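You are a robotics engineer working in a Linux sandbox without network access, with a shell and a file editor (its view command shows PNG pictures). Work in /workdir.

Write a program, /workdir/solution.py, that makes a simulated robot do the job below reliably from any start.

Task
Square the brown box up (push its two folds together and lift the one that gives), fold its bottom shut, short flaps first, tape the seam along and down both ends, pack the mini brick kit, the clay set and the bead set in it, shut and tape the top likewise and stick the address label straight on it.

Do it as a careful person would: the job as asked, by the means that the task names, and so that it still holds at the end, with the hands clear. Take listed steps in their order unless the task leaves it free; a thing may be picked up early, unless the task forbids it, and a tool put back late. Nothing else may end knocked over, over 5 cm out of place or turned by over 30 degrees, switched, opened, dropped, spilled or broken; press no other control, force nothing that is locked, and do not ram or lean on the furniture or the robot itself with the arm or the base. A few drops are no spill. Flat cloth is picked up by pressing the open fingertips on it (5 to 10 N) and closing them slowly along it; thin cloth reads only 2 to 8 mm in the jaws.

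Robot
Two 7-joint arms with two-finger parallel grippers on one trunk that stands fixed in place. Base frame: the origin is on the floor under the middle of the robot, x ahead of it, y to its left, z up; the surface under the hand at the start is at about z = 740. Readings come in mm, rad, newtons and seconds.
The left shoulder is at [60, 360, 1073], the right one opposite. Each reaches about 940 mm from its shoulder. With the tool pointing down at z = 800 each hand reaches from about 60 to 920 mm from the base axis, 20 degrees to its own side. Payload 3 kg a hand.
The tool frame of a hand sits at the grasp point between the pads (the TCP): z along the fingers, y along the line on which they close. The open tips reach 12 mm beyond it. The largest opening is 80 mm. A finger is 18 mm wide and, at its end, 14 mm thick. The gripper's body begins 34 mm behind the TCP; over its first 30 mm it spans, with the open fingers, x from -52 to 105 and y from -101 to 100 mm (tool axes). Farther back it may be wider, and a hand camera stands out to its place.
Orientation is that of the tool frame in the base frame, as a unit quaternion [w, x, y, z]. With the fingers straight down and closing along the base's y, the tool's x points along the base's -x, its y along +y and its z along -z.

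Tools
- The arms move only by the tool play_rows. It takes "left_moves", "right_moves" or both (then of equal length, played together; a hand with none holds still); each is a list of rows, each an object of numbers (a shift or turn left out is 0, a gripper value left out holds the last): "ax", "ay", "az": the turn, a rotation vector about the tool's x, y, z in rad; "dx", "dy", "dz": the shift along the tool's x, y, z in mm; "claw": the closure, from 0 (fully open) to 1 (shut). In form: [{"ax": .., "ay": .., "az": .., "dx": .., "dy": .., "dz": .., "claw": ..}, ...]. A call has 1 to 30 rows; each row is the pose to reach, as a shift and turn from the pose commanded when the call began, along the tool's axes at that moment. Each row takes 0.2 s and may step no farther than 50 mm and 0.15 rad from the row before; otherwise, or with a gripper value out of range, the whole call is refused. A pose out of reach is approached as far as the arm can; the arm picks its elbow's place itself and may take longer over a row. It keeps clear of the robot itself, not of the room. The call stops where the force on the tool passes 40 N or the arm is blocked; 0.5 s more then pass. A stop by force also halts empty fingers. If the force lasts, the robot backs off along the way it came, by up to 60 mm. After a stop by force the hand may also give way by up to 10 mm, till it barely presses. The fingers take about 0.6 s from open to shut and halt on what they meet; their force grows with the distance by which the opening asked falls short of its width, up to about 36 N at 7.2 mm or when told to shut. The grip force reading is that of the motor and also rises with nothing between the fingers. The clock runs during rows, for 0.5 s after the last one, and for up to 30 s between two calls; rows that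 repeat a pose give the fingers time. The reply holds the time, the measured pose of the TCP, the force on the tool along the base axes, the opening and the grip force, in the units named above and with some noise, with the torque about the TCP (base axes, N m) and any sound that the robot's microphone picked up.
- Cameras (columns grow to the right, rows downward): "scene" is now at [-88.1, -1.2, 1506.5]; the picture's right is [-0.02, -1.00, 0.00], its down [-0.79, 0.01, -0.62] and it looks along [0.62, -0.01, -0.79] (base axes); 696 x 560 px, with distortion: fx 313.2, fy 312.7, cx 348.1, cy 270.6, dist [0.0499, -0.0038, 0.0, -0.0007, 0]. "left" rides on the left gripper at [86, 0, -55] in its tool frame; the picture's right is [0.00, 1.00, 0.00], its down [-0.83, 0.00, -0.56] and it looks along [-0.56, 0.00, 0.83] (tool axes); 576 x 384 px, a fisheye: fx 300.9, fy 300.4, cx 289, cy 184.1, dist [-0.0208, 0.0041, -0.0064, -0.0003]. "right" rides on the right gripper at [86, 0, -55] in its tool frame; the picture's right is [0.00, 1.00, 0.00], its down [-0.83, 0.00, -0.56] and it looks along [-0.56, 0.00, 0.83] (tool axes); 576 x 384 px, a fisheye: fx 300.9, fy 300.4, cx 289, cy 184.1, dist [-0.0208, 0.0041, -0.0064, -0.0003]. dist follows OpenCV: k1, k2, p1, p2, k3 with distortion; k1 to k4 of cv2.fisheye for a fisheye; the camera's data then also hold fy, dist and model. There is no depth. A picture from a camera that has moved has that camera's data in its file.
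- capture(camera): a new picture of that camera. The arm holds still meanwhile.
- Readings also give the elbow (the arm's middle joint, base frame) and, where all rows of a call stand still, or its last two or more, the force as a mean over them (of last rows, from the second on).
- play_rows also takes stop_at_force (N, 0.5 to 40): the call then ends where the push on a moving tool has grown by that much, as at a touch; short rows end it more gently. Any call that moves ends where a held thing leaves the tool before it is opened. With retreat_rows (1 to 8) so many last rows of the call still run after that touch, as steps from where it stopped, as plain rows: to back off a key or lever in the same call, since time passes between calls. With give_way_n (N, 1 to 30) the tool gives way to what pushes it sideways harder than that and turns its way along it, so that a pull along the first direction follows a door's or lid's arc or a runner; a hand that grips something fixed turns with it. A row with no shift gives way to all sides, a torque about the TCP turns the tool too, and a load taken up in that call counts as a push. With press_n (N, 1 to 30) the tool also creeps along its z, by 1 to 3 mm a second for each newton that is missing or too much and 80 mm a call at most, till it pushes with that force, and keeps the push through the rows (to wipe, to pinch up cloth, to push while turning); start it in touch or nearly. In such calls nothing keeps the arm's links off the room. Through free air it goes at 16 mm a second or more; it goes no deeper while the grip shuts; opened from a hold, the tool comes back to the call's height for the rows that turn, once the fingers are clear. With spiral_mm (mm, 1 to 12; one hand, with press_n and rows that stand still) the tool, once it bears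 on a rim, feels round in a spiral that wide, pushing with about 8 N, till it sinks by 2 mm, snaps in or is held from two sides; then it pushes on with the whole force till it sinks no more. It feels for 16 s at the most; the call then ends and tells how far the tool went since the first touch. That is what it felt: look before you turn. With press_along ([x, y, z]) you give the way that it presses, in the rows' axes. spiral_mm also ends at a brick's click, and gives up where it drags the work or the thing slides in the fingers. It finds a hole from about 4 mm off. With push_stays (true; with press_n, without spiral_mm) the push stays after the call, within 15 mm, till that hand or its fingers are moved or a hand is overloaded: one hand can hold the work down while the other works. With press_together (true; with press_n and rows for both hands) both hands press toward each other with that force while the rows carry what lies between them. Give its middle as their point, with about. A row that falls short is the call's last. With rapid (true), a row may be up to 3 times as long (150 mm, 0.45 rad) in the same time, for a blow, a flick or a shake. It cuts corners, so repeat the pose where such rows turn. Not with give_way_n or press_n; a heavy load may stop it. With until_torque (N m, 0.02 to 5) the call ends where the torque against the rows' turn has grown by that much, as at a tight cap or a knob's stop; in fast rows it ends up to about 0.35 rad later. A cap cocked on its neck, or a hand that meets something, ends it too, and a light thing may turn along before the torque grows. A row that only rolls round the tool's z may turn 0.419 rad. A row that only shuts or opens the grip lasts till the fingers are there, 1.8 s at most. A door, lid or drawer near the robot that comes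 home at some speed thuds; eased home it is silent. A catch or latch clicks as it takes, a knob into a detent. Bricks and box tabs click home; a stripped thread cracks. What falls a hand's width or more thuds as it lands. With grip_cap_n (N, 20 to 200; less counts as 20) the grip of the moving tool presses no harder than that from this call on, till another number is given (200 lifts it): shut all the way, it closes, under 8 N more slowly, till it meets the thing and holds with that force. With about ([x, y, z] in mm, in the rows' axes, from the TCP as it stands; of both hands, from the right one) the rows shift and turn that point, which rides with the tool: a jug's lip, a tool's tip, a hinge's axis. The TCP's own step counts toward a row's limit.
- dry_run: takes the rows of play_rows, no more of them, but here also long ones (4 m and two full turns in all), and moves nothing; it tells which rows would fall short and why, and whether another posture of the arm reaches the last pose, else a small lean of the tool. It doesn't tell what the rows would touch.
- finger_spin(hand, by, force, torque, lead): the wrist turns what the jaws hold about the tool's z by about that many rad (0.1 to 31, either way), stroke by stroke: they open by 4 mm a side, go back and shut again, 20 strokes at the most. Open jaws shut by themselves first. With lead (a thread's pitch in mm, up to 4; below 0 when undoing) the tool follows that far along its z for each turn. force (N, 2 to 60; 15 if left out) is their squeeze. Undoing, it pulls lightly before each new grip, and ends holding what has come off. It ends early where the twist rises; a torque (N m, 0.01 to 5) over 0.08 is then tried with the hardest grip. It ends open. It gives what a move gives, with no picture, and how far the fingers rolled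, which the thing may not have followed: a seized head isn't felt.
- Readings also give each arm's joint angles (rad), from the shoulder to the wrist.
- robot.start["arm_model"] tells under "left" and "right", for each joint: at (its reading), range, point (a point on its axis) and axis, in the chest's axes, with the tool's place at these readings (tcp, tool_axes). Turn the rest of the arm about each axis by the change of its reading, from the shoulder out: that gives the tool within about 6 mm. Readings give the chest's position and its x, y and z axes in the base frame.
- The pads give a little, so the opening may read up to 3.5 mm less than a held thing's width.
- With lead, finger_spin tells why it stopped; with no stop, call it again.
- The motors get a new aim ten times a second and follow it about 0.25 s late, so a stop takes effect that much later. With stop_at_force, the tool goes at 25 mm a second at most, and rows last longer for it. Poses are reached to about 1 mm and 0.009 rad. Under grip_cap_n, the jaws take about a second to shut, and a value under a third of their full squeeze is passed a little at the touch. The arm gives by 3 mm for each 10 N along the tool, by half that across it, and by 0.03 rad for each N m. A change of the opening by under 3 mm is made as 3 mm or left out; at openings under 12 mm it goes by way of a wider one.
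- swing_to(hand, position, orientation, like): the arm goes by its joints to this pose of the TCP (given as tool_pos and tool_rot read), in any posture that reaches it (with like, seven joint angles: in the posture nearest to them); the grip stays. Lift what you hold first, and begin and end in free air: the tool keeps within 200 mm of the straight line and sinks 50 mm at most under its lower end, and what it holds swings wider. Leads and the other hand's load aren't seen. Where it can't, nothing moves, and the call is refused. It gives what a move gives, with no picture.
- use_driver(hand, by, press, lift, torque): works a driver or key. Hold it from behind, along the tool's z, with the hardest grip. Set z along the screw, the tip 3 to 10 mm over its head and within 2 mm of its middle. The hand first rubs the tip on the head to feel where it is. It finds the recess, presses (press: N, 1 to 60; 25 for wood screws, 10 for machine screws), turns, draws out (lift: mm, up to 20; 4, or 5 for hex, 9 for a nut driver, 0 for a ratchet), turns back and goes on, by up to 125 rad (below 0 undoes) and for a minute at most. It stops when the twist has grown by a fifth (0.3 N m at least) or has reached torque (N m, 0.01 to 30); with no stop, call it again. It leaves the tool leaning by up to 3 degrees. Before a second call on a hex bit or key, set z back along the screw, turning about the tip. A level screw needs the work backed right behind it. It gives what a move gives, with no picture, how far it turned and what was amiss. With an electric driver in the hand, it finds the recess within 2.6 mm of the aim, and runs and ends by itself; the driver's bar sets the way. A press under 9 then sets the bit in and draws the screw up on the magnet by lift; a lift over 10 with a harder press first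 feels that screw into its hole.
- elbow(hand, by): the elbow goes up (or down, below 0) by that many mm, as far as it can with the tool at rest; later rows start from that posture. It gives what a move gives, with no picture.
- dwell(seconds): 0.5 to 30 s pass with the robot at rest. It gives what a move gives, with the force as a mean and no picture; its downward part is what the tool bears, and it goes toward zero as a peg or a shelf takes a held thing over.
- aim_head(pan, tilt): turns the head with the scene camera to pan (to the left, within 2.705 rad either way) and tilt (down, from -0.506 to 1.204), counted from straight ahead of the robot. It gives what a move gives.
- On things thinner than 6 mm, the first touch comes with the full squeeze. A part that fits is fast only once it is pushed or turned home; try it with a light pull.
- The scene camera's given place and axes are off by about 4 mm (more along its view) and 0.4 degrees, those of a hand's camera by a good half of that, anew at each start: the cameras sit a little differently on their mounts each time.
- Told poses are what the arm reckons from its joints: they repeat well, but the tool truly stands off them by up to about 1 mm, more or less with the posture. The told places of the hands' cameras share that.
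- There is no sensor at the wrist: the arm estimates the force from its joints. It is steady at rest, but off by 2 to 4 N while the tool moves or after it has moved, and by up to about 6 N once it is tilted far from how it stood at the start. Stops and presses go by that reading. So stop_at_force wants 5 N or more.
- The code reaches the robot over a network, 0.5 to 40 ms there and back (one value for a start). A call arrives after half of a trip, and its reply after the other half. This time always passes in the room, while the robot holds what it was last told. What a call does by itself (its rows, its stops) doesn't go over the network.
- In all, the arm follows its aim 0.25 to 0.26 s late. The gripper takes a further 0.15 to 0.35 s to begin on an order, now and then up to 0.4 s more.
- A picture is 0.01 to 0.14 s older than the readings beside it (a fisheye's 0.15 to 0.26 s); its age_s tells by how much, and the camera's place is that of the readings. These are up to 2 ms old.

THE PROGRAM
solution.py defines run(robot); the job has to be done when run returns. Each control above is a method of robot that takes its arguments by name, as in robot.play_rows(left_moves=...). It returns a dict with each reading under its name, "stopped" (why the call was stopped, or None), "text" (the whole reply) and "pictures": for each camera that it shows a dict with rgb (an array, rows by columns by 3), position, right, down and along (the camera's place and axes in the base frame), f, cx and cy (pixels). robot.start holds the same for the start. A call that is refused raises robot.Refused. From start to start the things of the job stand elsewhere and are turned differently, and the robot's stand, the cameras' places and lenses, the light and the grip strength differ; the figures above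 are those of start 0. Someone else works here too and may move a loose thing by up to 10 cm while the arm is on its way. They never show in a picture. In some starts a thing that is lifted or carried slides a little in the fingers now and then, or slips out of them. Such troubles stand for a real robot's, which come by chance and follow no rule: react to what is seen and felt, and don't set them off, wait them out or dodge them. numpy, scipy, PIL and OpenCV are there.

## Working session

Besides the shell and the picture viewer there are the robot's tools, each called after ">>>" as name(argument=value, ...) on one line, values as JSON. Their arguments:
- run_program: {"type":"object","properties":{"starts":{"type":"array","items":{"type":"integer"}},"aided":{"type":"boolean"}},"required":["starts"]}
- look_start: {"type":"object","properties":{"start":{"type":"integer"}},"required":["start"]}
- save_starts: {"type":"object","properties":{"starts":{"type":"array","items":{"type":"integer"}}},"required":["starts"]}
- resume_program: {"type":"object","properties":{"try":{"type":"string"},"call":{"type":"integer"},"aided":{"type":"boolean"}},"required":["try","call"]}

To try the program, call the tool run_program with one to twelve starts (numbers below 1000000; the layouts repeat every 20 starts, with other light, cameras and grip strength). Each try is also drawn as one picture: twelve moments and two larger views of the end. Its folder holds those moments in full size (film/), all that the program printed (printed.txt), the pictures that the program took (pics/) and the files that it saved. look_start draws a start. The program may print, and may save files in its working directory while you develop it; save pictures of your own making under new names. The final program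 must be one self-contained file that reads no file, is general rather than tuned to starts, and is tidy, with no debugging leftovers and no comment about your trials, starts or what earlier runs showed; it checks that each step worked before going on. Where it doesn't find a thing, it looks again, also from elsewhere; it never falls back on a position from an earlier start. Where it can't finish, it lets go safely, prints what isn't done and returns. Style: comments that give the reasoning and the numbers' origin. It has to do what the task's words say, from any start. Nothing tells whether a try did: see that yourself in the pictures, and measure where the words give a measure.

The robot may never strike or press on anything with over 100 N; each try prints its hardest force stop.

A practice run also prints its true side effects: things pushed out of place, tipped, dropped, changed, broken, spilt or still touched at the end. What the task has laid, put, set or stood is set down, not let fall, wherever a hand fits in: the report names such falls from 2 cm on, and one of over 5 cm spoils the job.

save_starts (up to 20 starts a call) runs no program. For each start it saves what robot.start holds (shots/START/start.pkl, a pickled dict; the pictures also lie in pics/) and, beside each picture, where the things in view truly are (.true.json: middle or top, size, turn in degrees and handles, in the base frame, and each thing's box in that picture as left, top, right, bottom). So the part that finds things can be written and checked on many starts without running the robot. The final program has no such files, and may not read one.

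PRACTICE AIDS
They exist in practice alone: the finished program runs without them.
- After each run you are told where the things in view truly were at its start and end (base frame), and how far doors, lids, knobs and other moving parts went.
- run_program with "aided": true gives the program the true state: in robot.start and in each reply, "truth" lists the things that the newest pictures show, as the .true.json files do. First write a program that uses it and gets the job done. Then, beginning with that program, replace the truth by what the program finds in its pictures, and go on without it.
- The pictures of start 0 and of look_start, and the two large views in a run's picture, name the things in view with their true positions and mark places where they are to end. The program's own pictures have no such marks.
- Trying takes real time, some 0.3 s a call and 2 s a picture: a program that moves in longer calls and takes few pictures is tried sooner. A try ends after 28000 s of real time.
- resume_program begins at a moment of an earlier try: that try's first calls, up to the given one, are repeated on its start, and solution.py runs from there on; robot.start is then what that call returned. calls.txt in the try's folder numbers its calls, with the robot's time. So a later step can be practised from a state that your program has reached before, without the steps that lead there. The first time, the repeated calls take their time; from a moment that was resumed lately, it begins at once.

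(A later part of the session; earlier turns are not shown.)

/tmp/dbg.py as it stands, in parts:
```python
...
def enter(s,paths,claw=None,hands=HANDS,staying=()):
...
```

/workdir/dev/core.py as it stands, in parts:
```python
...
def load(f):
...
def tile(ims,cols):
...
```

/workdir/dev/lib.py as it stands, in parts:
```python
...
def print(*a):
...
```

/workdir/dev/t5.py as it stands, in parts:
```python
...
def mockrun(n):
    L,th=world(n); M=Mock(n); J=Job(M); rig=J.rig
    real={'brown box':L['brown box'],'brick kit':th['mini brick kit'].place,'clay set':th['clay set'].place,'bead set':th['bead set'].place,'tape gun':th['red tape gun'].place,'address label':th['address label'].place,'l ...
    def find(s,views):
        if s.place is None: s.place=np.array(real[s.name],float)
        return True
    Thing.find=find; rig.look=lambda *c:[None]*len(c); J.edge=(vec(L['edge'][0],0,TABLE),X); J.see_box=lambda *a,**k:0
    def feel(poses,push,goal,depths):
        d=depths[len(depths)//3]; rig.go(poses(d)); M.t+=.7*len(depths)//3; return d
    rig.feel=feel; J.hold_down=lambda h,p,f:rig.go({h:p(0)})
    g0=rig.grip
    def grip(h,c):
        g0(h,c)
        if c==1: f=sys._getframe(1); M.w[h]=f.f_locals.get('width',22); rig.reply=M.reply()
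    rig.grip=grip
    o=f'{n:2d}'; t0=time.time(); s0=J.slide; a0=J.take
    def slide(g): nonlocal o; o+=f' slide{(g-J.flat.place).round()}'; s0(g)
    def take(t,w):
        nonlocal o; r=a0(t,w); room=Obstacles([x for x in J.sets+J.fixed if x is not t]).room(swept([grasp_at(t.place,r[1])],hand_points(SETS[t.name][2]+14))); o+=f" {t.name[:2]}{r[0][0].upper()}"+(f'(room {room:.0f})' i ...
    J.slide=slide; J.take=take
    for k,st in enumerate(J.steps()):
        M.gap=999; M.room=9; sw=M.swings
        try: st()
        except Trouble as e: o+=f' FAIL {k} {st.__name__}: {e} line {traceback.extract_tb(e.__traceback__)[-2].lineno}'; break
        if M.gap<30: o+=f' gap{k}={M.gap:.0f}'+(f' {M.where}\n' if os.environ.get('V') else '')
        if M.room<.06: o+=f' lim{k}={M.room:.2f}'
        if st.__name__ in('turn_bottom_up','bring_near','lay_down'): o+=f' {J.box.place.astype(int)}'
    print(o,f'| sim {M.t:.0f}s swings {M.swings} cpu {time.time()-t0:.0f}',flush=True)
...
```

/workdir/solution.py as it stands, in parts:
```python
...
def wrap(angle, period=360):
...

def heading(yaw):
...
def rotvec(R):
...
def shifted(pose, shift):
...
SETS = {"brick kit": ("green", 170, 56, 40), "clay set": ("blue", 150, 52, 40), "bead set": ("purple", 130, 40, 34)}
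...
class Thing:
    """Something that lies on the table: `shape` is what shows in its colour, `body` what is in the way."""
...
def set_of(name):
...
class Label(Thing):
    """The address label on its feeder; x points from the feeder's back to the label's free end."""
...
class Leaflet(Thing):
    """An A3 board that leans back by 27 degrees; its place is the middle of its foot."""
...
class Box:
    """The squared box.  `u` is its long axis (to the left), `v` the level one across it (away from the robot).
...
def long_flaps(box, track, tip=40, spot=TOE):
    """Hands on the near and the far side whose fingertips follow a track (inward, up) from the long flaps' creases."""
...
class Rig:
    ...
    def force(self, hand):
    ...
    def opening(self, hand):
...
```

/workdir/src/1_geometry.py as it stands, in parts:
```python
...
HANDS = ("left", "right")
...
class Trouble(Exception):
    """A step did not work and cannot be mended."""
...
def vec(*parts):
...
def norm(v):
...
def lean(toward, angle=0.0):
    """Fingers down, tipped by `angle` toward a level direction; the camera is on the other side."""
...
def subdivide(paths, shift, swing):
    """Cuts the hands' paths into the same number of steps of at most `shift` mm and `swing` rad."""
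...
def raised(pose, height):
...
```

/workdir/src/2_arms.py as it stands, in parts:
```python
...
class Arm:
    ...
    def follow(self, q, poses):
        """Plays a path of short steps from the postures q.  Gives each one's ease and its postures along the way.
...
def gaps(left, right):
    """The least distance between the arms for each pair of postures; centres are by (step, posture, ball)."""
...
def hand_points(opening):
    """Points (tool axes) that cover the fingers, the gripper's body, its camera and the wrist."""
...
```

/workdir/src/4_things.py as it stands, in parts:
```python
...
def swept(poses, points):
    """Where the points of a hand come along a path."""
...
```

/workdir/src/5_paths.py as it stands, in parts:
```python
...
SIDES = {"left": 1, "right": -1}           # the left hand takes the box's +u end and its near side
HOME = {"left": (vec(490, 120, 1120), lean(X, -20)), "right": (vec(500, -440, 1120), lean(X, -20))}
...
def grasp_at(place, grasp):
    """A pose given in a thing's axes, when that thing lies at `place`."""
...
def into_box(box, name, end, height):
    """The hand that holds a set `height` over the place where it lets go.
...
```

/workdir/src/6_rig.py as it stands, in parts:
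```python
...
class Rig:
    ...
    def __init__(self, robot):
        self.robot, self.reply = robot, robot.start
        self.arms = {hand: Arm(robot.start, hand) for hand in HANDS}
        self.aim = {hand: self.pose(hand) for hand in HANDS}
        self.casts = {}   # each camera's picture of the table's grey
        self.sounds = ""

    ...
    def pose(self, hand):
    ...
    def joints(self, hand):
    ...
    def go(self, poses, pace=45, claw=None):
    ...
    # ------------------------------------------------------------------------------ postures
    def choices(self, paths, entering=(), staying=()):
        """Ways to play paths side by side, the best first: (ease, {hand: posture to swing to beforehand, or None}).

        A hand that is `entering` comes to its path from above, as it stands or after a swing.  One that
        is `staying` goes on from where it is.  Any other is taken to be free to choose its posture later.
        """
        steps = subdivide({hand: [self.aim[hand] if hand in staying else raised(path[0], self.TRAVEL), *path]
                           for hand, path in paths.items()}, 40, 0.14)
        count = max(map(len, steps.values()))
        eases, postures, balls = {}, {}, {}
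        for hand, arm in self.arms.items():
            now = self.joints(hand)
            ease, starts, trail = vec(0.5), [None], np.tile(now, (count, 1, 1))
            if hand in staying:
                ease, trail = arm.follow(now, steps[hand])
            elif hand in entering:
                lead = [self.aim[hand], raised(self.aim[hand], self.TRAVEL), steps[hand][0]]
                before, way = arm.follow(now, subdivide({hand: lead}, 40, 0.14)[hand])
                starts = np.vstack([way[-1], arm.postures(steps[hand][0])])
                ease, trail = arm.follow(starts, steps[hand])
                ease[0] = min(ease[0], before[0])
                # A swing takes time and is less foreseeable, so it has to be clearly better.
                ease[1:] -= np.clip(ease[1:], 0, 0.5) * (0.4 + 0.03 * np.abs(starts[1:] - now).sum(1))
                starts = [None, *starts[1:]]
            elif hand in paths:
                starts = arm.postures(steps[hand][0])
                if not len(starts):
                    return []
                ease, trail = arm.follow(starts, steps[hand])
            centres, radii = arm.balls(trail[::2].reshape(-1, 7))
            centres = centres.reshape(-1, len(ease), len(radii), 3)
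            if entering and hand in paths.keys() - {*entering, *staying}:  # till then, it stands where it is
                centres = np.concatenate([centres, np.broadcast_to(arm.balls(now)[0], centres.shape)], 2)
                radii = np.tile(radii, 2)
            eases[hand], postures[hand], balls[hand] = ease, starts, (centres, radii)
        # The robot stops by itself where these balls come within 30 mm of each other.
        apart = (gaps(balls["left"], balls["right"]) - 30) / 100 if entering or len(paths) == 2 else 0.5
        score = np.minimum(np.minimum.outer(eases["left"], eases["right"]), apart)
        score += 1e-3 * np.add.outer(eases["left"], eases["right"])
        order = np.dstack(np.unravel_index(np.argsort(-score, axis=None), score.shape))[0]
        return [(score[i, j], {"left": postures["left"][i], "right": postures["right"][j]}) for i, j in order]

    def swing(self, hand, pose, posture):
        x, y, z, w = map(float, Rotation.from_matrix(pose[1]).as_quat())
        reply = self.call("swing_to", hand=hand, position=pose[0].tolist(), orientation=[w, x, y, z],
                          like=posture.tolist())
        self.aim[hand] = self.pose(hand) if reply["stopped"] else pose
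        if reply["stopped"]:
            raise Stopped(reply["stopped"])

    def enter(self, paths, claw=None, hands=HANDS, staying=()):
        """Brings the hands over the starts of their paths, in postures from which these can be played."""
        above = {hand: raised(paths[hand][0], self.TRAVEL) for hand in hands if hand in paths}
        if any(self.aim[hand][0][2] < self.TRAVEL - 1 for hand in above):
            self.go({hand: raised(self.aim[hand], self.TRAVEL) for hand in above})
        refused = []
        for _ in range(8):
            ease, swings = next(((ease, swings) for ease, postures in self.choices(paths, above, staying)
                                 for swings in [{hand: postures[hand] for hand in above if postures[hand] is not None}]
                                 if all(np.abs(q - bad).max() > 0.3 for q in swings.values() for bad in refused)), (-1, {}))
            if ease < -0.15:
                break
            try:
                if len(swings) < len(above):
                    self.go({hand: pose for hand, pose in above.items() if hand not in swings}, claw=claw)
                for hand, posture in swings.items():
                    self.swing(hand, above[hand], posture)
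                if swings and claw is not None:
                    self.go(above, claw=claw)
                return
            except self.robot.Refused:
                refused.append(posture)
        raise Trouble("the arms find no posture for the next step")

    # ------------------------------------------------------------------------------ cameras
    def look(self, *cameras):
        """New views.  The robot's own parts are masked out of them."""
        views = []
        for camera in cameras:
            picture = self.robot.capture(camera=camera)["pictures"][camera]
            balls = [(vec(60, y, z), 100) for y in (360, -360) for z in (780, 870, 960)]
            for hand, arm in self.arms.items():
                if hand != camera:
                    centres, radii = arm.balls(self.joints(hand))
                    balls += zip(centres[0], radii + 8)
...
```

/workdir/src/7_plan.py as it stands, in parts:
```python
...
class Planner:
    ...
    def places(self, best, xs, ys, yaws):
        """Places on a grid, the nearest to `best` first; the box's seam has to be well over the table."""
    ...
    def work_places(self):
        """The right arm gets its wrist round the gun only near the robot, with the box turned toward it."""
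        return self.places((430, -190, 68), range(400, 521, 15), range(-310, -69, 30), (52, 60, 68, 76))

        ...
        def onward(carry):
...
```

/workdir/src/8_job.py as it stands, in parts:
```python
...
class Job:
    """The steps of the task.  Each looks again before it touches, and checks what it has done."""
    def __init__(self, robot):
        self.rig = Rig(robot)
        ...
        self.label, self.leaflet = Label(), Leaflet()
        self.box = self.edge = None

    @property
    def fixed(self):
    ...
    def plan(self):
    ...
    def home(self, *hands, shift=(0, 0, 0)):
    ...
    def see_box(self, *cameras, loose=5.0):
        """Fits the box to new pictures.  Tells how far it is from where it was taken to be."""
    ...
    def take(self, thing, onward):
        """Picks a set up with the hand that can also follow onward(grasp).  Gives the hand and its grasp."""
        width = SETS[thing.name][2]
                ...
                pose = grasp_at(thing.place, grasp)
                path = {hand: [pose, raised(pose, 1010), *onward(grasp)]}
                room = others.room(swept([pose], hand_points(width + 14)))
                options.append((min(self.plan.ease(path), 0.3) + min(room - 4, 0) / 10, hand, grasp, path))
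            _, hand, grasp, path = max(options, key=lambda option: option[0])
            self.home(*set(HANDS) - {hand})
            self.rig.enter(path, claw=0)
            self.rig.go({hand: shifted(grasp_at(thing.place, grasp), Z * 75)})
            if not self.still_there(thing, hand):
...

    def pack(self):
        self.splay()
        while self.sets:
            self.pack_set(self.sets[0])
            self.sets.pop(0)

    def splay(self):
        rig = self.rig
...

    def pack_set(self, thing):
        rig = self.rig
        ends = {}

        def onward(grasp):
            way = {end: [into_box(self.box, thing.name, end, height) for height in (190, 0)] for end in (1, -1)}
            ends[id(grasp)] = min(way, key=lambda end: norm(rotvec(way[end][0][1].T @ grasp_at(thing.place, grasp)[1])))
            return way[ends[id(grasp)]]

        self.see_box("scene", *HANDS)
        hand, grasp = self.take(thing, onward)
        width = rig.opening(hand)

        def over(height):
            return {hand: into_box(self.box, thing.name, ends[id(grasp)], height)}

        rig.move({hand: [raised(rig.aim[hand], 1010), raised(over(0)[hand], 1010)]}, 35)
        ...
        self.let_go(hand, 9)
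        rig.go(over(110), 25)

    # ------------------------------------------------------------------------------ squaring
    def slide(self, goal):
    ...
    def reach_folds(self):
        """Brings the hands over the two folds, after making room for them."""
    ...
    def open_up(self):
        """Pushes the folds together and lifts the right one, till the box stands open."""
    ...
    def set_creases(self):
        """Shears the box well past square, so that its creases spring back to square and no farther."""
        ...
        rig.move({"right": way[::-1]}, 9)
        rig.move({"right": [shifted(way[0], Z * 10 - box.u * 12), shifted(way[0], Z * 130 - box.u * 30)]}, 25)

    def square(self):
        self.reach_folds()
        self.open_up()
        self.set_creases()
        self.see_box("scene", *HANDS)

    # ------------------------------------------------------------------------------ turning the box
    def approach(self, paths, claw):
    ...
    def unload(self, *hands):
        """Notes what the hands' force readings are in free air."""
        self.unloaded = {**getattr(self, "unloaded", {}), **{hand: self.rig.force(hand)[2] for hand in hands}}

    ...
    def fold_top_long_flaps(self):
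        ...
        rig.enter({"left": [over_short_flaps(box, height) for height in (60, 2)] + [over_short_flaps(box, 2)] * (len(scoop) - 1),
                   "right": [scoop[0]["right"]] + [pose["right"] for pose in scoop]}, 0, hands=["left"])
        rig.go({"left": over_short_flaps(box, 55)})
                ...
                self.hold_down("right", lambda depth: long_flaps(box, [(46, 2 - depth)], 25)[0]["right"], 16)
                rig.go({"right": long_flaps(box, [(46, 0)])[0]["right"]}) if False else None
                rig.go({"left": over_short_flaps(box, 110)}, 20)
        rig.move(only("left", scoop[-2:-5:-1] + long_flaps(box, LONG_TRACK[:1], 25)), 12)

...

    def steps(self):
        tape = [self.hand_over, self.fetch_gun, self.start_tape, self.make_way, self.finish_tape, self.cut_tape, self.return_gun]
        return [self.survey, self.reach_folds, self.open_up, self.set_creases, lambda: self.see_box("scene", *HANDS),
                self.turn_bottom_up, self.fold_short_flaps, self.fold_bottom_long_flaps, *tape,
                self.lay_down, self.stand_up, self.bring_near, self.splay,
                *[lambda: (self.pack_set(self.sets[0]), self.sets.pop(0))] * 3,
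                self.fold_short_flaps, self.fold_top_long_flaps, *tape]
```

```bash
cd /workdir; python - <<'E'
p='src/6_rig.py'; s=open(p).read()
a=s.index('    def choices(self'); b=s.index('    def swing(self')
s=s[:a]+'''    def choices(self, paths, entering=(), staying=()):
        """Ways to play paths side by side, the best first: (ease, {hand: posture to swing to beforehand, or None}).

        A hand that is `entering` comes to its path from above, as it stands or after a swing.  One that
        is `staying` goes on from where it is.  Any other is taken to be free to choose its posture later.
        """
        steps = subdivide({hand: [self.aim[hand] if hand in staying else raised(path[0], self.TRAVEL), *path]
                           for hand, path in paths.items()}, 40, 0.14)
        lead = subdivide({hand: [self.aim[hand], steps[hand][0]] for hand in entering}, 40, 0.14)
        count, waiting = max(map(len, steps.values())), max(map(len, lead.values()), default=0)
        eases, postures, balls = {}, {}, {}
        for hand, arm in self.arms.items():
            now = self.joints(hand)
            ease, starts, trail = vec(0.5), [None], np.tile(now, (count, 1, 1))
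            if hand in staying:
                ease, trail = arm.follow(now, steps[hand])
            elif hand in entering:
                lead_ease, way = arm.follow(now, lead[hand])
                starts = np.vstack([way[-1], arm.postures(steps[hand][0])])
                ease, trail = arm.follow(starts, steps[hand])
                ease[0] = min(ease[0], lead_ease[0])
                # A swing takes time and is less foreseeable, so it has to be clearly better.
                ease[1:] -= np.clip(ease[1:], 0, 0.5) * (0.4 + 0.03 * np.abs(starts[1:] - now).sum(1))
                starts = [None, *starts[1:]]
            elif hand in paths:
                starts = arm.postures(steps[hand][0])
                if not len(starts):
                    return []
                ease, trail = arm.follow(starts, steps[hand])
            trail = np.concatenate([np.tile(now, (waiting, len(ease), 1)), trail])
            if hand in entering:
                trail[:waiting, 0] = way[:, 0]
            centres, radii = arm.balls(trail[::2].reshape(-1, 7))
            centres = centres.reshape(-1, len(ease), len(radii), 3)
            if entering and hand in paths.keys() - {*entering, *staying}:  # till then, it stands where it is
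                centres = np.concatenate([centres, np.broadcast_to(arm.balls(now)[0], centres.shape)], 2)
                radii = np.tile(radii, 2)
            eases[hand], postures[hand], balls[hand] = ease, starts, (centres, radii)
        # The robot stops by itself where these balls come within 30 mm of each other.
        apart = (gaps(balls["left"], balls["right"]) - 30) / 100 if entering or len(paths) == 2 else 0.5
        score = np.minimum(np.minimum.outer(eases["left"], eases["right"]), apart)
        score += 1e-3 * np.add.outer(eases["left"], eases["right"])
        order = np.dstack(np.unravel_index(np.argsort(-score, axis=None), score.shape))[0]
        return [(score[i, j], {"left": postures["left"][i], "right": postures["right"][j]}) for i, j in order]

'''+s[b:]
a=s.index('    def enter(self'); b=s.index('    # ------------------------------------------------------------------------------ cameras')
s=s[:a]+'''    def enter(self, paths, claw=None, hands=HANDS, staying=()):
        """Brings the hands over the starts of their paths, in postures from which these can be played."""
        above = {hand: raised(paths[hand][0], self.TRAVEL) for hand in hands if hand in paths}
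        if any(self.aim[hand][0][2] < self.TRAVEL - 1 for hand in above):
            self.go({hand: raised(self.aim[hand], self.TRAVEL) for hand in above})
        refused = []
        for attempt in range(8):
            ease, swings = next(((ease, swings) for ease, postures in self.choices(paths, above, staying)
                                 for swings in [{hand: postures[hand] for hand in above if postures[hand] is not None}]
                                 if all(np.abs(q - bad).max() > 0.3 for q in swings.values() for bad in refused)), (-1, {}))
            try:
                if attempt == 0 and ease < 0 or attempt == 3:
                    self.untangle(above)
                    refused = []
                elif ease > -0.15:
                    if len(swings) < len(above):
                        self.go({hand: pose for hand, pose in above.items() if hand not in swings}, claw=claw)
                    for hand, posture in swings.items():
                        refused.append(posture)
                        self.swing(hand, above[hand], posture)
                        refused.pop()
                    if swings and claw is not None:
                        self.go(above, claw=claw)
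                    return
            except (Stopped, self.robot.Refused):
                continue
        raise Trouble("the arms find no posture for the next step")

    def untangle(self, hands):
        """Swings the hands out to their own sides, with the elbows up as the robot started."""
        for hand in hands:
            self.swing(hand, (vec(470, SIDES[hand] * 330 - 100, self.TRAVEL), lean(X)), self.first[hand])

'''+s[b:]
s=s.replace('''        self.casts = {} ''','''        self.first = {hand: self.joints(hand)[0] for hand in HANDS}
        self.casts = {} ''')
open(p,'w').write(s)

p='src/8_job.py'; s=open(p).read()
s=s.replace('''                path = {hand: [pose, raised(pose, 1010), *onward(grasp)]}
                room = others.room(swept([pose], hand_points(width + 14)))
                options.append((min(self.plan.ease(path), 0.3) + min(room - 4, 0) / 10, hand, grasp, path))
            _, hand, grasp, path = max(options, key=lambda option: option[0])
            self.home(*set(HANDS) - {hand})
            self.rig.enter(path, claw=0)
''','''                path = [pose, raised(pose, 1010), *onward(grasp)]
                paths = {other: path if other == hand else [HOME[other]] * len(path) for other in HANDS}
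                room = others.room(swept([pose], hand_points(width + 14)))
                options.append((min(self.plan.ease(paths), 0.3) + min(room - 4, 0) / 10, hand, grasp, paths))
            _, hand, grasp, paths = max(options, key=lambda option: option[0])
            self.rig.enter(paths, claw=0)
''')
s=s.replace('''"right": [scoop[0]["right"]] + [pose["right"] for pose in scoop]}, 0, hands=["left"])''','''"right": [scoop[0]["right"]] + [pose["right"] for pose in scoop]}, 0)''')
open(p,'w').write(s)
p='src/7_plan.py'; s=open(p).read()
s=s.replace("""        return self.places((430, -190, 68), range(400, 521, 15), range(-310, -69, 30), (52, 60, 68, 76))""","""        places = self.places((430, -190, 68), range(400, 521, 15), range(-310, -69, 30), (52, 60, 68, 76))
        return sorted(places, key=lambda place: norm((place - (430, -190, 68 - max(0, place[0] - 430) / 4)) * (1, 0.5, 5)))""")
open(p,'w').write(s)
E
export OMP_NUM_THREADS=1; python /tmp/dbg.py "[7,0,9]" > /tmp/a.txt 2>&1 & python /tmp/dbg.py "[4,1,2]"; wait; cat /tmp/a.txt
```

```text
 4 FAIL 5 turn_bottom_up: there is no place on the table where the arms can do the next step line 106 | sim 48s swings 0 cpu 2
 1 [ 430 -190   68] [ 480 -140   90] [ 430 -190   68] brL clL(room 2) beR gap22=-31 gap24=27 | sim 534s swings 26 cpu 17
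 2 clL slide[-30.  30.   0.] [ 430 -190   68] [ 480 -140   90] [ 430 -190   68] brL clL beR gap24=27 | sim 550s swings 17 cpu 21
 7 [ 430 -190   68] [ 480 -200   90] [ 430 -190   68] brL clL beR gap24=27 | sim 516s swings 17 cpu 18
 0 [ 430 -190   68] [ 460 -200   90] [ 430 -190   68] brL clL(room -1) beR gap24=27 | sim 520s swings 19 cpu 18
 9 slide[0. 0. 8.] [ 415 -160   68] [ 480 -170   90] [ 430 -190   68] brL clL(room 2) beR gap24=27 | sim 531s swings 17 cpu 33
```

```bash
cd /workdir; cat > dev/harness.py <<'E'


# ================================================================================== DEV HARNESS
import pickle, base64, time, traceback, sys, builtins
np.set_printoptions(suppress=True, precision=1, linewidth=220)
LOG = open('log.txt', 'w')
def log(*a):
    LOG.write(' '.join(str(x) for x in a).replace('np.float64', '') + '\n'); LOG.flush()
class Proxy:
    def __init__(s, robot, n, T):
        s.r = robot; s.n = n; s.T = T; s.Refused = robot.Refused; s.start = dict(robot.start); s.note(s.start); s.clock = s.start.get('clock', 0); s.last = s.start
    def note(s, r):
        for t in r.get('truth') or []: s.T[t['name']] = t
    def __getattr__(s, name):
        f = getattr(s.r, name)
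        def g(**k):
            fr = sys._getframe(1); where = []
            while fr:
                if fr.f_code.co_name not in ('call', 'g', '<lambda>', 'run', '<module>', 'move', 'go') and fr.f_locals.get('self').__class__.__name__ in ('Job', 'Rig'): where.append(fr.f_code.co_name)
                fr = fr.f_back
            try: r = f(**k)
            except s.r.Refused as e:
                log('   REFUSED', name, e); raise
            s.n += 1; s.note(r)
            if name == 'capture': log(f'  #{s.n} capture', k['camera']); return r
            s.clock = r['clock']; s.last = r
            o = f"  #{s.n} {r['clock']:.0f}s {where[0] if where else ''}{'' if name == 'play_rows' else ' ' + name}"
            for h in HANDS:
                if h + '_moves' in k or k.get('hand') == h or norm(r[h + '_ft_force']) > 6:
                    o += f" {h[0].upper()}{np.round(r[h + '_tool_pos']).astype(int)} F{np.round(r[h + '_ft_force']).astype(int)} w{r[h + '_grip_width']:.0f}"
            if r['stopped']: o += ' STOP ' + str(r['stopped'])
            for line in r['text'].splitlines():
                if line.startswith('heard') or 'out of reach' in line: o += ' | ' + line[:150]
            log(o + ' ' + s.brief())
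            return r
        return g
    def brief(s):
        if 'brown box left wall' not in s.T: return ''
        T = s.T; o = f"box{np.round(T['brown box']['centre']).astype(int)} y{T['brown box']['yaw']:.0f} w{T['brown box left wall']['now']:.0f} "
        for end in ('bottom', 'top'):
            o += end[0] + ','.join(f"{T[k]['now']:.0f}" if k in T else '?' for k in (f'brown box {w} {end} flap' for w in ('left', 'right', 'back', 'front'))) + ' '
        o = o.replace('  ', ' ')
        if o == getattr(s, 'said', None): return ''
        s.said = o; return o
    def box_place(s):
        T = s.T
        if not all(f'brown box {w} wall' in T for w in ('back',)): return None
        a, b = np.array(T['brown box']['centre']), np.array(T['brown box back wall']['centre'])
        return np.r_[(a + b) / 2, T['brown box']['yaw'], T['brown box']['tilt']]
TRUE_NAMES = {'brown box': 'brown box', 'brick kit': 'mini brick kit', 'tape gun': 'red tape gun', 'leaflet': 'box leaflet'}
def true_place(k, g):
    c = vec(*g['centre'][:2], g['yaw'])
    if k == 'brown box': c[:2] += 85 * heading(c[2])[:2]; c[2] += 180
    if k == 'box leaflet': c[2] += 90; c[:2] -= 92 * heading(c[2])[:2]
    if k == 'address label': c[2] += 270
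    return c
def instrument(P):
    f0 = Thing.find
    def find(self, views):
        t = time.process_time(); ok = f0(self, views); k = TRUE_NAMES.get(self.name, self.name); o = f'  find {self.name}: {self.place if ok else "NO"} ({time.process_time() - t:.1f}s)'
        if ok and k in P.T:
            e = self.place - true_place(k, P.T[k]); e[2] = wrap(e[2], 180); o += f' err {e}'
        log(o); return ok
    Thing.find = find
    r0 = Box.refit
    def refit(self, views, *a, **k):
        box, match = r0(self, views, *a, **k)
        log(f'  refit {self.place} -> {box.place} skew {box.skew:.1f} flaps {box.flaps.round()} match {match:.2f} true {P.box_place()}'); return box, match
    Box.refit = refit
def run(robot):
    state = pickle.loads(base64.b64decode(RESUME)) if RESUME else None
    P = Proxy(robot, state['n'] if state else 0, state['T'] if state else {})
    if state:
        P.start.update({k: v for k, v in state['last'].items() if k not in P.start}); P.start['arm_model'] = state['arm_model']
    job = Job(P); instrument(P)
    if state:
        job.__dict__.update(thaw(state['job'])); job.rig.aim, job.rig.casts, job.rig.first = state['aim'], state['casts'], state['first']
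    steps = job.steps(); marks = {}
    for k in range(state['k'] if state else 0, min(len(steps), STOP)):
        what, step = steps[k]; t = time.process_time()
        log(f'== {k} {what} (call {P.n}, {P.clock:.0f}s)')
        marks[k] = pickle.dumps(dict(k=k, n=P.n, T=P.T, job=freeze({a: b for a, b in job.__dict__.items() if a != 'rig'}), aim=job.rig.aim, casts=job.rig.casts, first=job.rig.first,
                                     arm_model=P.start['arm_model'], last={a: b for a, b in P.last.items() if a not in ('pictures', 'truth')}))
        pickle.dump(marks, open('marks.pkl', 'wb'))
        try: step()
        except Exception as e:
            log(traceback.format_exc()); builtins.print(f'FAILED at {k} {what}: {e!r}'); break
        log(f'   cpu {time.process_time() - t:.1f}')
    else:
        k += 1
        marks[k] = pickle.dumps(dict(k=k, n=P.n, T=P.T, job=freeze({a: b for a, b in job.__dict__.items() if a != 'rig'}), aim=job.rig.aim, casts=job.rig.casts, first=job.rig.first,
                                     arm_model=P.start['arm_model'], last={a: b for a, b in P.last.items() if a not in ('pictures', 'truth')}))
        pickle.dump(marks, open('marks.pkl', 'wb')); builtins.print(f'reached {k} at {P.clock:.0f}s')
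    if 'after' in globals(): after(job, P)
    log(f'== end (call {P.n}, {P.clock:.0f}s)')
def freeze(o):
    if isinstance(o, dict): return {k: freeze(v) for k, v in o.items()}
    if isinstance(o, list): return [freeze(v) for v in o]
    if type(o).__name__ in ('Thing', 'Label', 'Leaflet', 'Box'): return {'__class__': type(o).__name__, **o.__dict__}
    return o
def thaw(o):
    if isinstance(o, list): return [thaw(v) for v in o]
    if isinstance(o, dict) and '__class__' in o:
        if o['__class__'] == 'Box': return Box(o['place'], o['tilt'], o['flaps'], o['skew'])
        n = o['name']
        t = Label() if o['__class__'] == 'Label' else Leaflet() if o['__class__'] == 'Leaflet' else set_of(n) if n in SETS else Thing(n, o['colour'], o['shape'], o['body'])
        t.place = o['place']; return t
    if isinstance(o, dict): return {k: thaw(v) for k, v in o.items()}
    return o
E
cat > dev/build.py <<'E'
"""build.py [stop=K] [from=runs/NNN_startN:K] [extra=file] [final]"""
import sys,glob,pickle,base64,os
a=dict((x.split('=')+[''])[:2] for x in sys.argv[1:])
s='\n\n'.join(open(f).read().rstrip('\n')+'\n' for f in sorted(glob.glob('/workdir/src/[1-9]_*.py')))
if 'final' not in a:
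    res=None
    if 'from' in a:
        d,k=a['from'].split(':'); d=d if d.startswith('runs') else 'runs/'+d
        m=pickle.load(open(f'/workdir/{d}/marks.pkl','rb'))[int(k)]; res=base64.b64encode(m).decode(); print('resume',d,'call',pickle.loads(m)['n'])
    s+=open('/workdir/dev/harness.py').read()+f"RESUME={res!r}\nSTOP={a.get('stop',99)}\n"
    if 'extra' in a: s+=open(a['extra']).read()
compile(s,'solution.py','exec'); open('/workdir/solution.py','w').write(s); os.system('date +%T')
E
python - <<'E'
p='/workdir/src/8_job.py'; s=open(p).read()
a=s.index('    def steps(self)')
s=s[:a]+'''    def steps(self):
        def tape(end):
            return [(f"hold the {end} shut", self.hand_over), ("pick up the tape gun", self.fetch_gun),
                    (f"tape the {end}'s first end", self.start_tape), ("make way for the tape gun", self.make_way),
                    (f"tape the {end}'s seam", self.finish_tape), ("cut the tape", self.cut_tape),
                    ("put the tape gun back", self.return_gun)]

        return [("find the things", self.survey), ("reach the box's folds", self.reach_folds),
                ("open the box up", self.open_up), ("square the box", self.set_creases),
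                ("turn its bottom up", self.turn_bottom_up), ("fold the bottom's short flaps", self.fold_short_flaps),
                ("fold the bottom's long flaps", self.fold_bottom_long_flaps), *tape("bottom"),
                ("lay the box down", self.lay_down), ("stand the box up", self.stand_up),
                ("draw the box near", self.bring_near), ("open the top wide", self.splay),
                *[(f"pack the {name}", self.pack_set) for name in SETS],
                ("fold the top's short flaps", self.fold_short_flaps),
                ("fold the top's long flaps", self.fold_top_long_flaps), *tape("top")]
'''
s=s.replace('''    def square(self):
        self.reach_folds()
        self.open_up()
        self.set_creases()
        self.see_box("scene", *HANDS)

''','')
s=s.replace('''shifted(way[0], Z * 130 - box.u * 30)]}, 25)
''','''shifted(way[0], Z * 130 - box.u * 30)]}, 25)
        self.see_box("scene", *HANDS)
''')
s=s.replace('''    def pack(self):
        self.splay()
        while self.sets:
            self.pack_set(self.sets[0])
            self.sets.pop(0)

''','')
s=s.replace('''    def pack_set(self, thing):
        rig = self.rig
        ends = {}

        def onward(grasp):
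            way = {end: [into_box(self.box, thing.name, end, height) for height in (190, 0)] for end in (1, -1)}
            ends[id(grasp)] = min(way, key=lambda end: norm(rotvec(way[end][0][1].T @ grasp_at(thing.place, grasp)[1])))
            return way[ends[id(grasp)]]

        self.see_box("scene", *HANDS)
        hand, grasp = self.take(thing, onward)
        width = rig.opening(hand)

        def over(height):
            return {hand: into_box(self.box, thing.name, ends[id(grasp)], height)}
''','''    def pack_set(self):
        rig, thing = self.rig, self.sets[0]

        def lowered(grasp, height):
            """The hand over the box, turned whichever way round is nearer to how it picks the set up."""
            return min((into_box(self.box, thing.name, end, height) for end in (1, -1)),
                       key=lambda pose: round(-pose[1][:, 0] @ grasp_at(thing.place, grasp)[1][:, 0], 1))

        self.see_box("scene", *HANDS)
        hand, grasp = self.take(thing, lambda grasp: [lowered(grasp, 190), lowered(grasp, 0)])
        width = rig.opening(hand)

        def over(height):
            return {hand: lowered(grasp, height)}
''')
s=s.replace('''        rig.go(over(110), 25)
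''','''        rig.go(over(110), 25)
        self.sets.remove(thing)
''')
s=s.replace('''                rig.go({"right": long_flaps(box, [(46, 0)])[0]["right"]}) if False else None
''','')
s=s.replace('''self.unloaded = {**getattr(self, "unloaded", {}), **{hand: self.rig.force(hand)[2] for hand in hands}}''','''self.unloaded.update({hand: self.rig.force(hand)[2] for hand in hands})''')
s=s.replace('''        self.box = self.edge = None
''','''        self.box = self.edge = None
        self.unloaded = {}
''')
open(p,'w').write(s)
p='/workdir/dev/t5.py'; s=open(p).read()
s=s.replace("for k,st in enumerate(J.steps()):","for k,(_,st) in enumerate(J.steps()):")
open(p,'w').write(s)
E
export OMP_NUM_THREADS=1; V=1 python dev/t5.py "[1]"; python dev/build.py stop=7
```

```text
 1 [ 430 -190   68] [ 480 -140   90] [ 430 -190   68] brL clL(room 2) beR gap21=-31 ['approach:229', 'fold_short_flaps:293'] row 3 balls [11, 5] L[ 490.  120. 1130.] [-1.2 -0.4  1.5  1.9  0.5  1.7  0.1] R[ 430. -190. 1090.] [-1.6  0.8  2.2  2.4 -0.6  1.3 -1.8]
 gap23=27 ['hand_over:349'] row 0 balls [10, 11] L[ 410. -238.  860.] [-1.  -1.2  2.1  1.9  1.7  0.4 -0.7] R[ 458. -266.  853.] [-0.8  0.3  0.9  2.4 -0.   0.9 -2.6]
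 | sim 534s swings 26 cpu 16
20:45:24
```

>>> run_program(starts=[7,0,2], aided=true)

```text
start 7: the program ran to its end; ended at 32 s after 32 calls; force stops 1, the hardest at 45 N; side effects: order box right is still touched; order box left is still touched; picture: runs/021_start7/film.png
truly, at the start (base frame, mm): brown box middle [470.0, -155.0, 742.0], turned -90.0 degrees; mini brick kit middle [314.0, 197.0, 760.0], turned 87.0 degrees; brown box inside top [425.0, -155.0, 828.0], turned -90.0 degrees; clay set middle [426.0, 196.0, 760.0], turned -67.0 degrees; bead set middle [692.0, -53.0, 757.0], turned 8.0 degrees; address label middle [570.0, 120.0, 815.0], turned -90.0 degrees; label feeder middle [596.0, 120.0, 777.0], turned -90.0 degrees; brown box back top flap middle [564.0, -325.0, 752.0], turned to 0.0 degrees (shut 90.0, open 0.0); brown box front top flap middle [564.0, -155.0, 742.0], turned to 0.0 degrees (shut 90.0, open 0.0); brown box left top flap middle [560.0, -120.0, 749.0], turned to 0.0 degrees (shut 90.0, open 0.0); brown box back wall middle [470.0, -325.0, 752.0], turned to 178.0 degrees (shut 90.0, open 0.0); brown box left wall middle [470.0, -120.0, 749.0], turned to 2.0 degrees (shut 90.0, open 0.0); brown box back bottom flap middle [376.0, -325.0, 752.0], turned to 0.0 degrees (shut 90.0, open 0.0); brown box front bottom flap middle [376.0, -155.0, 742.0], turned to 0.0 degrees (shut 90.0, open 0.0); brown box left bottom flap middle [380.0, -120.0, 749.0], turned to 0.0 degrees (shut 90.0, open 0.0); box leaflet middle [869.0, -260.0, 873.0], turned -90.0 degrees
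truly, at the end (base frame, mm): brown box middle [471.0, -179.0, 773.0], turned -90.0 degrees; mini brick kit middle [314.0, 197.0, 760.0], turned 87.0 degrees; brown box inside top [426.0, -156.0, 856.0], turned -90.0 degrees; clay set middle [426.0, 196.0, 760.0], turned -67.0 degrees; bead set middle [692.0, -53.0, 757.0], turned 8.0 degrees; address label middle [570.0, 120.0, 815.0], turned -90.0 degrees; brown box left wall middle [471.0, -143.0, 770.0], turned to 2.2 degrees (shut 90.0, open 0.0); brown box right wall middle [471.0, -376.0, 828.0], turned to 2.2 degrees (shut 90.0, open 0.0); brown box left bottom flap middle [381.0, -143.0, 770.0], turned to 0.0 degrees (shut 90.0, open 0.0); brown box left top flap middle [561.0, -143.0, 770.0], turned to 0.0 degrees (shut 90.0, open 0.0); brown box back wall middle [471.0, -340.0, 826.0], turned to 177.8 degrees (shut 90.0, open 0.0); brown box right bottom flap middle [381.0, -376.0, 828.0], turned to -0.0 degrees (shut 90.0, open 0.0); brown box right top flap middle [561.0, -376.0, 828.0], turned to -0.0 degrees (shut 90.0, open 0.0); red tape gun middle [479.0, -596.0, 769.0], turned 10.0 degrees; brown box front bottom flap middle [377.0, -179.0, 773.0], turned to 0.0 degrees (shut 90.0, open 0.0); brown box front top flap middle [565.0, -178.0, 773.0], turned to 0.0 degrees (shut 90.0, open 0.0)
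truly, parts that move: brown box back top flap turns from 90 (shut) to 0 (open) degrees: 0 at the start, 0 to 0 on the way, 0 at the end; brown box front top flap turns from 90 (shut) to 0 (open) degrees: 0 at the start, 0 to 0 on the way, 0 at the end; brown box left top flap turns from 90 (shut) to 0 (open) degrees: 0 at the start, 0 to 0 on the way, 0 at the end; brown box back wall turns from 90 (shut) to 0 (open) degrees: 178 at the start, 177.8 to 178 on the way, 177.8 at the end; brown box left wall turns from 90 (shut) to 0 (open) degrees: 2 at the start, 2 to 2.2 on the way, 2.2 at the end; brown box back bottom flap turns from 90 (shut) to 0 (open) degrees: 0 at the start, 0 to 0 on the way, 0 at the end; brown box front bottom flap turns from 90 (shut) to 0 (open) degrees: 0 at the start, 0 to 0 on the way, 0 at the end; brown box left bottom flap turns from 90 (shut) to 0 (open) degrees: 0 at the start, 0 to 0 on the way, 0 at the end
FAILED at 2 open the box up: Stopped('stopped in row 10 (left hand): the force on the tool passed its limit at 45 N (the readings are from after the stop); the commanded pose is now the measured one')

start 0: the program ran to its end; ended at 32 s after 34 calls; force stops 1, the hardest at 44 N; side effects: order box right is still touched; order box left is still touched; picture: runs/021_start0/film.png
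truly, at the start (base frame, mm): brown box middle [470.0, -155.0, 742.0], turned -90.0 degrees; mini brick kit middle [347.0, 144.0, 760.0], turned 100.0 degrees; brown box inside top [425.0, -155.0, 828.0], turned -90.0 degrees; clay set middle [611.0, 2.0, 760.0], turned -175.0 degrees; bead set middle [677.0, -171.0, 757.0], turned 130.0 degrees; address label middle [570.0, 120.0, 815.0], turned -90.0 degrees; label feeder middle [596.0, 120.0, 777.0], turned -90.0 degrees; brown box back wall middle [470.0, -325.0, 752.0], turned to 178.0 degrees (shut 90.0, open 0.0); brown box left wall middle [470.0, -120.0, 749.0], turned to 2.0 degrees (shut 90.0, open 0.0); brown box back bottom flap middle [376.0, -325.0, 752.0], turned to 0.0 degrees (shut 90.0, open 0.0); brown box back top flap middle [564.0, -325.0, 752.0], turned to 0.0 degrees (shut 90.0, open 0.0); brown box front bottom flap middle [376.0, -155.0, 742.0], turned to 0.0 degrees (shut 90.0, open 0.0); brown box front top flap middle [564.0, -155.0, 742.0], turned to 0.0 degrees (shut 90.0, open 0.0); brown box left bottom flap middle [380.0, -120.0, 749.0], turned to 0.0 degrees (shut 90.0, open 0.0); brown box left top flap middle [560.0, -120.0, 749.0], turned to 0.0 degrees (shut 90.0, open 0.0)
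truly, at the end (base frame, mm): brown box middle [473.0, -175.0, 769.0], turned -90.0 degrees; mini brick kit middle [347.0, 144.0, 760.0], turned 100.0 degrees; brown box inside top [428.0, -154.0, 854.0], turned -90.0 degrees; clay set middle [611.0, 3.0, 760.0], turned -176.0 degrees; bead set middle [677.0, -171.0, 757.0], turned 130.0 degrees; address label middle [570.0, 120.0, 815.0], turned -90.0 degrees; brown box left wall middle [473.0, -139.0, 768.0], turned to 2.2 degrees (shut 90.0, open 0.0); brown box right wall middle [472.0, -374.0, 820.0], turned to 2.2 degrees (shut 90.0, open 0.0); brown box left top flap middle [563.0, -139.0, 768.0], turned to 0.0 degrees (shut 90.0, open 0.0); brown box left bottom flap middle [383.0, -138.0, 768.0], turned to 0.0 degrees (shut 90.0, open 0.0); brown box back wall middle [472.0, -337.0, 819.0], turned to 177.8 degrees (shut 90.0, open 0.0); brown box right top flap middle [562.0, -374.0, 820.0], turned to -0.0 degrees (shut 90.0, open 0.0); brown box right bottom flap middle [382.0, -373.0, 820.0], turned to -0.0 degrees (shut 90.0, open 0.0); red tape gun middle [479.0, -596.0, 769.0], turned 10.0 degrees; brown box front top flap middle [566.0, -175.0, 769.0], turned to 0.0 degrees (shut 90.0, open 0.0); brown box front bottom flap middle [379.0, -174.0, 769.0], turned to 0.0 degrees (shut 90.0, open 0.0)
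truly, parts that move: brown box back wall turns from 90 (shut) to 0 (open) degrees: 178 at the start, 177.8 to 178 on the way, 177.8 at the end; brown box left wall turns from 90 (shut) to 0 (open) degrees: 2 at the start, 2 to 2.2 on the way, 2.2 at the end; brown box back bottom flap turns from 90 (shut) to 0 (open) degrees: 0 at the start, 0 to 0 on the way, 0 at the end; brown box back top flap turns from 90 (shut) to 0 (open) degrees: 0 at the start, 0 to 0 on the way, 0 at the end; brown box front bottom flap turns from 90 (shut) to 0 (open) degrees: 0 at the start, 0 to 0 on the way, 0 at the end; brown box front top flap turns from 90 (shut) to 0 (open) degrees: 0 at the start, 0 to 0 on the way, 0 at the end; brown box left bottom flap turns from 90 (shut) to 0 (open) degrees: 0 at the start, 0 to 0 on the way, 0 at the end; brown box left top flap turns from 90 (shut) to 0 (open) degrees: 0 at the start, 0 to 0 on the way, 0 at the end
FAILED at 2 open the box up: Stopped('stopped in row 9 (left hand): the force on the tool passed its limit at 44 N (the readings are from after the stop); the commanded pose is now the measured one')

start 2: the program ran to its end; ended at 17 s after 22 calls; force stops 0; side effects: none; picture: runs/021_start2/film.png
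truly, at the start (base frame, mm): brown box middle [465.0, -77.0, 742.0], turned -67.0 degrees; mini brick kit middle [387.0, 266.0, 760.0], turned -78.0 degrees; brown box inside top [424.0, -94.0, 828.0], turned -67.0 degrees; clay set middle [476.0, 159.0, 760.0], turned 91.0 degrees; bead set middle [718.0, -201.0, 757.0], turned 91.0 degrees; address label middle [573.0, 281.0, 815.0], turned -93.0 degrees; label feeder middle [598.0, 280.0, 777.0], turned -93.0 degrees; brown box back top flap middle [617.0, -198.0, 752.0], turned to 0.0 degrees (shut 90.0, open 0.0); brown box back wall middle [531.0, -234.0, 752.0], turned to 178.0 degrees (shut 90.0, open 0.0); box leaflet middle [905.0, -122.0, 873.0], turned -78.0 degrees; brown box left top flap middle [534.0, -10.0, 749.0], turned to 0.0 degrees (shut 90.0, open 0.0); brown box front top flap middle [552.0, -41.0, 742.0], turned to 0.0 degrees (shut 90.0, open 0.0); brown box left wall middle [451.0, -45.0, 749.0], turned to 2.0 degrees (shut 90.0, open 0.0); brown box back bottom flap middle [444.0, -270.0, 752.0], turned to 0.0 degrees (shut 90.0, open 0.0); red tape gun middle [535.0, -435.0, 769.0], turned 13.0 degrees; brown box left bottom flap middle [369.0, -80.0, 749.0], turned to 0.0 degrees (shut 90.0, open 0.0)
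truly, at the end (base frame, mm): mini brick kit middle [387.0, 266.0, 760.0], turned -78.0 degrees; brown box inside top [424.0, -94.0, 828.0], turned -67.0 degrees; clay set middle [476.0, 159.0, 760.0], turned 91.0 degrees; bead set middle [718.0, -201.0, 757.0], turned 91.0 degrees; address label middle [573.0, 281.0, 815.0], turned -93.0 degrees; brown box left wall middle [451.0, -45.0, 749.0], turned to 2.0 degrees (shut 90.0, open 0.0); brown box left bottom flap middle [369.0, -80.0, 749.0], turned to 0.0 degrees (shut 90.0, open 0.0); brown box left top flap middle [534.0, -10.0, 749.0], turned to 0.0 degrees (shut 90.0, open 0.0); brown box front bottom flap middle [379.0, -113.0, 742.0], turned to 0.0 degrees (shut 90.0, open 0.0); red tape gun middle [535.0, -435.0, 769.0], turned 13.0 degrees; brown box front top flap middle [552.0, -41.0, 742.0], turned to 0.0 degrees (shut 90.0, open 0.0)
truly, parts that move: brown box back top flap turns from 90 (shut) to 0 (open) degrees: 0 at the start, 0 to 0 on the way, 0 at the end; brown box back wall turns from 90 (shut) to 0 (open) degrees: 178 at the start, 178 to 178 on the way, 178 at the end; brown box left top flap turns from 90 (shut) to 0 (open) degrees: 0 at the start, 0 to 0 on the way, 0 at the end; brown box front top flap turns from 90 (shut) to 0 (open) degrees: 0 at the start, 0 to 0 on the way, 0 at the end; brown box left wall turns from 90 (shut) to 0 (open) degrees: 2 at the start, 2 to 2 on the way, 2 at the end; brown box back bottom flap turns from 90 (shut) to 0 (open) degrees: 0 at the start, 0 to 0 on the way, 0 at the end; brown box left bottom flap turns from 90 (shut) to 0 (open) degrees: 0 at the start, 0 to 0 on the way, 0 at the end; brown box front bottom flap turns from 90 (shut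) to 0 (open) degrees: 0 at the start, 0 to 0 on the way, 0 at the end
FAILED at 0 find the things: Trouble('the brown box was not found')
```

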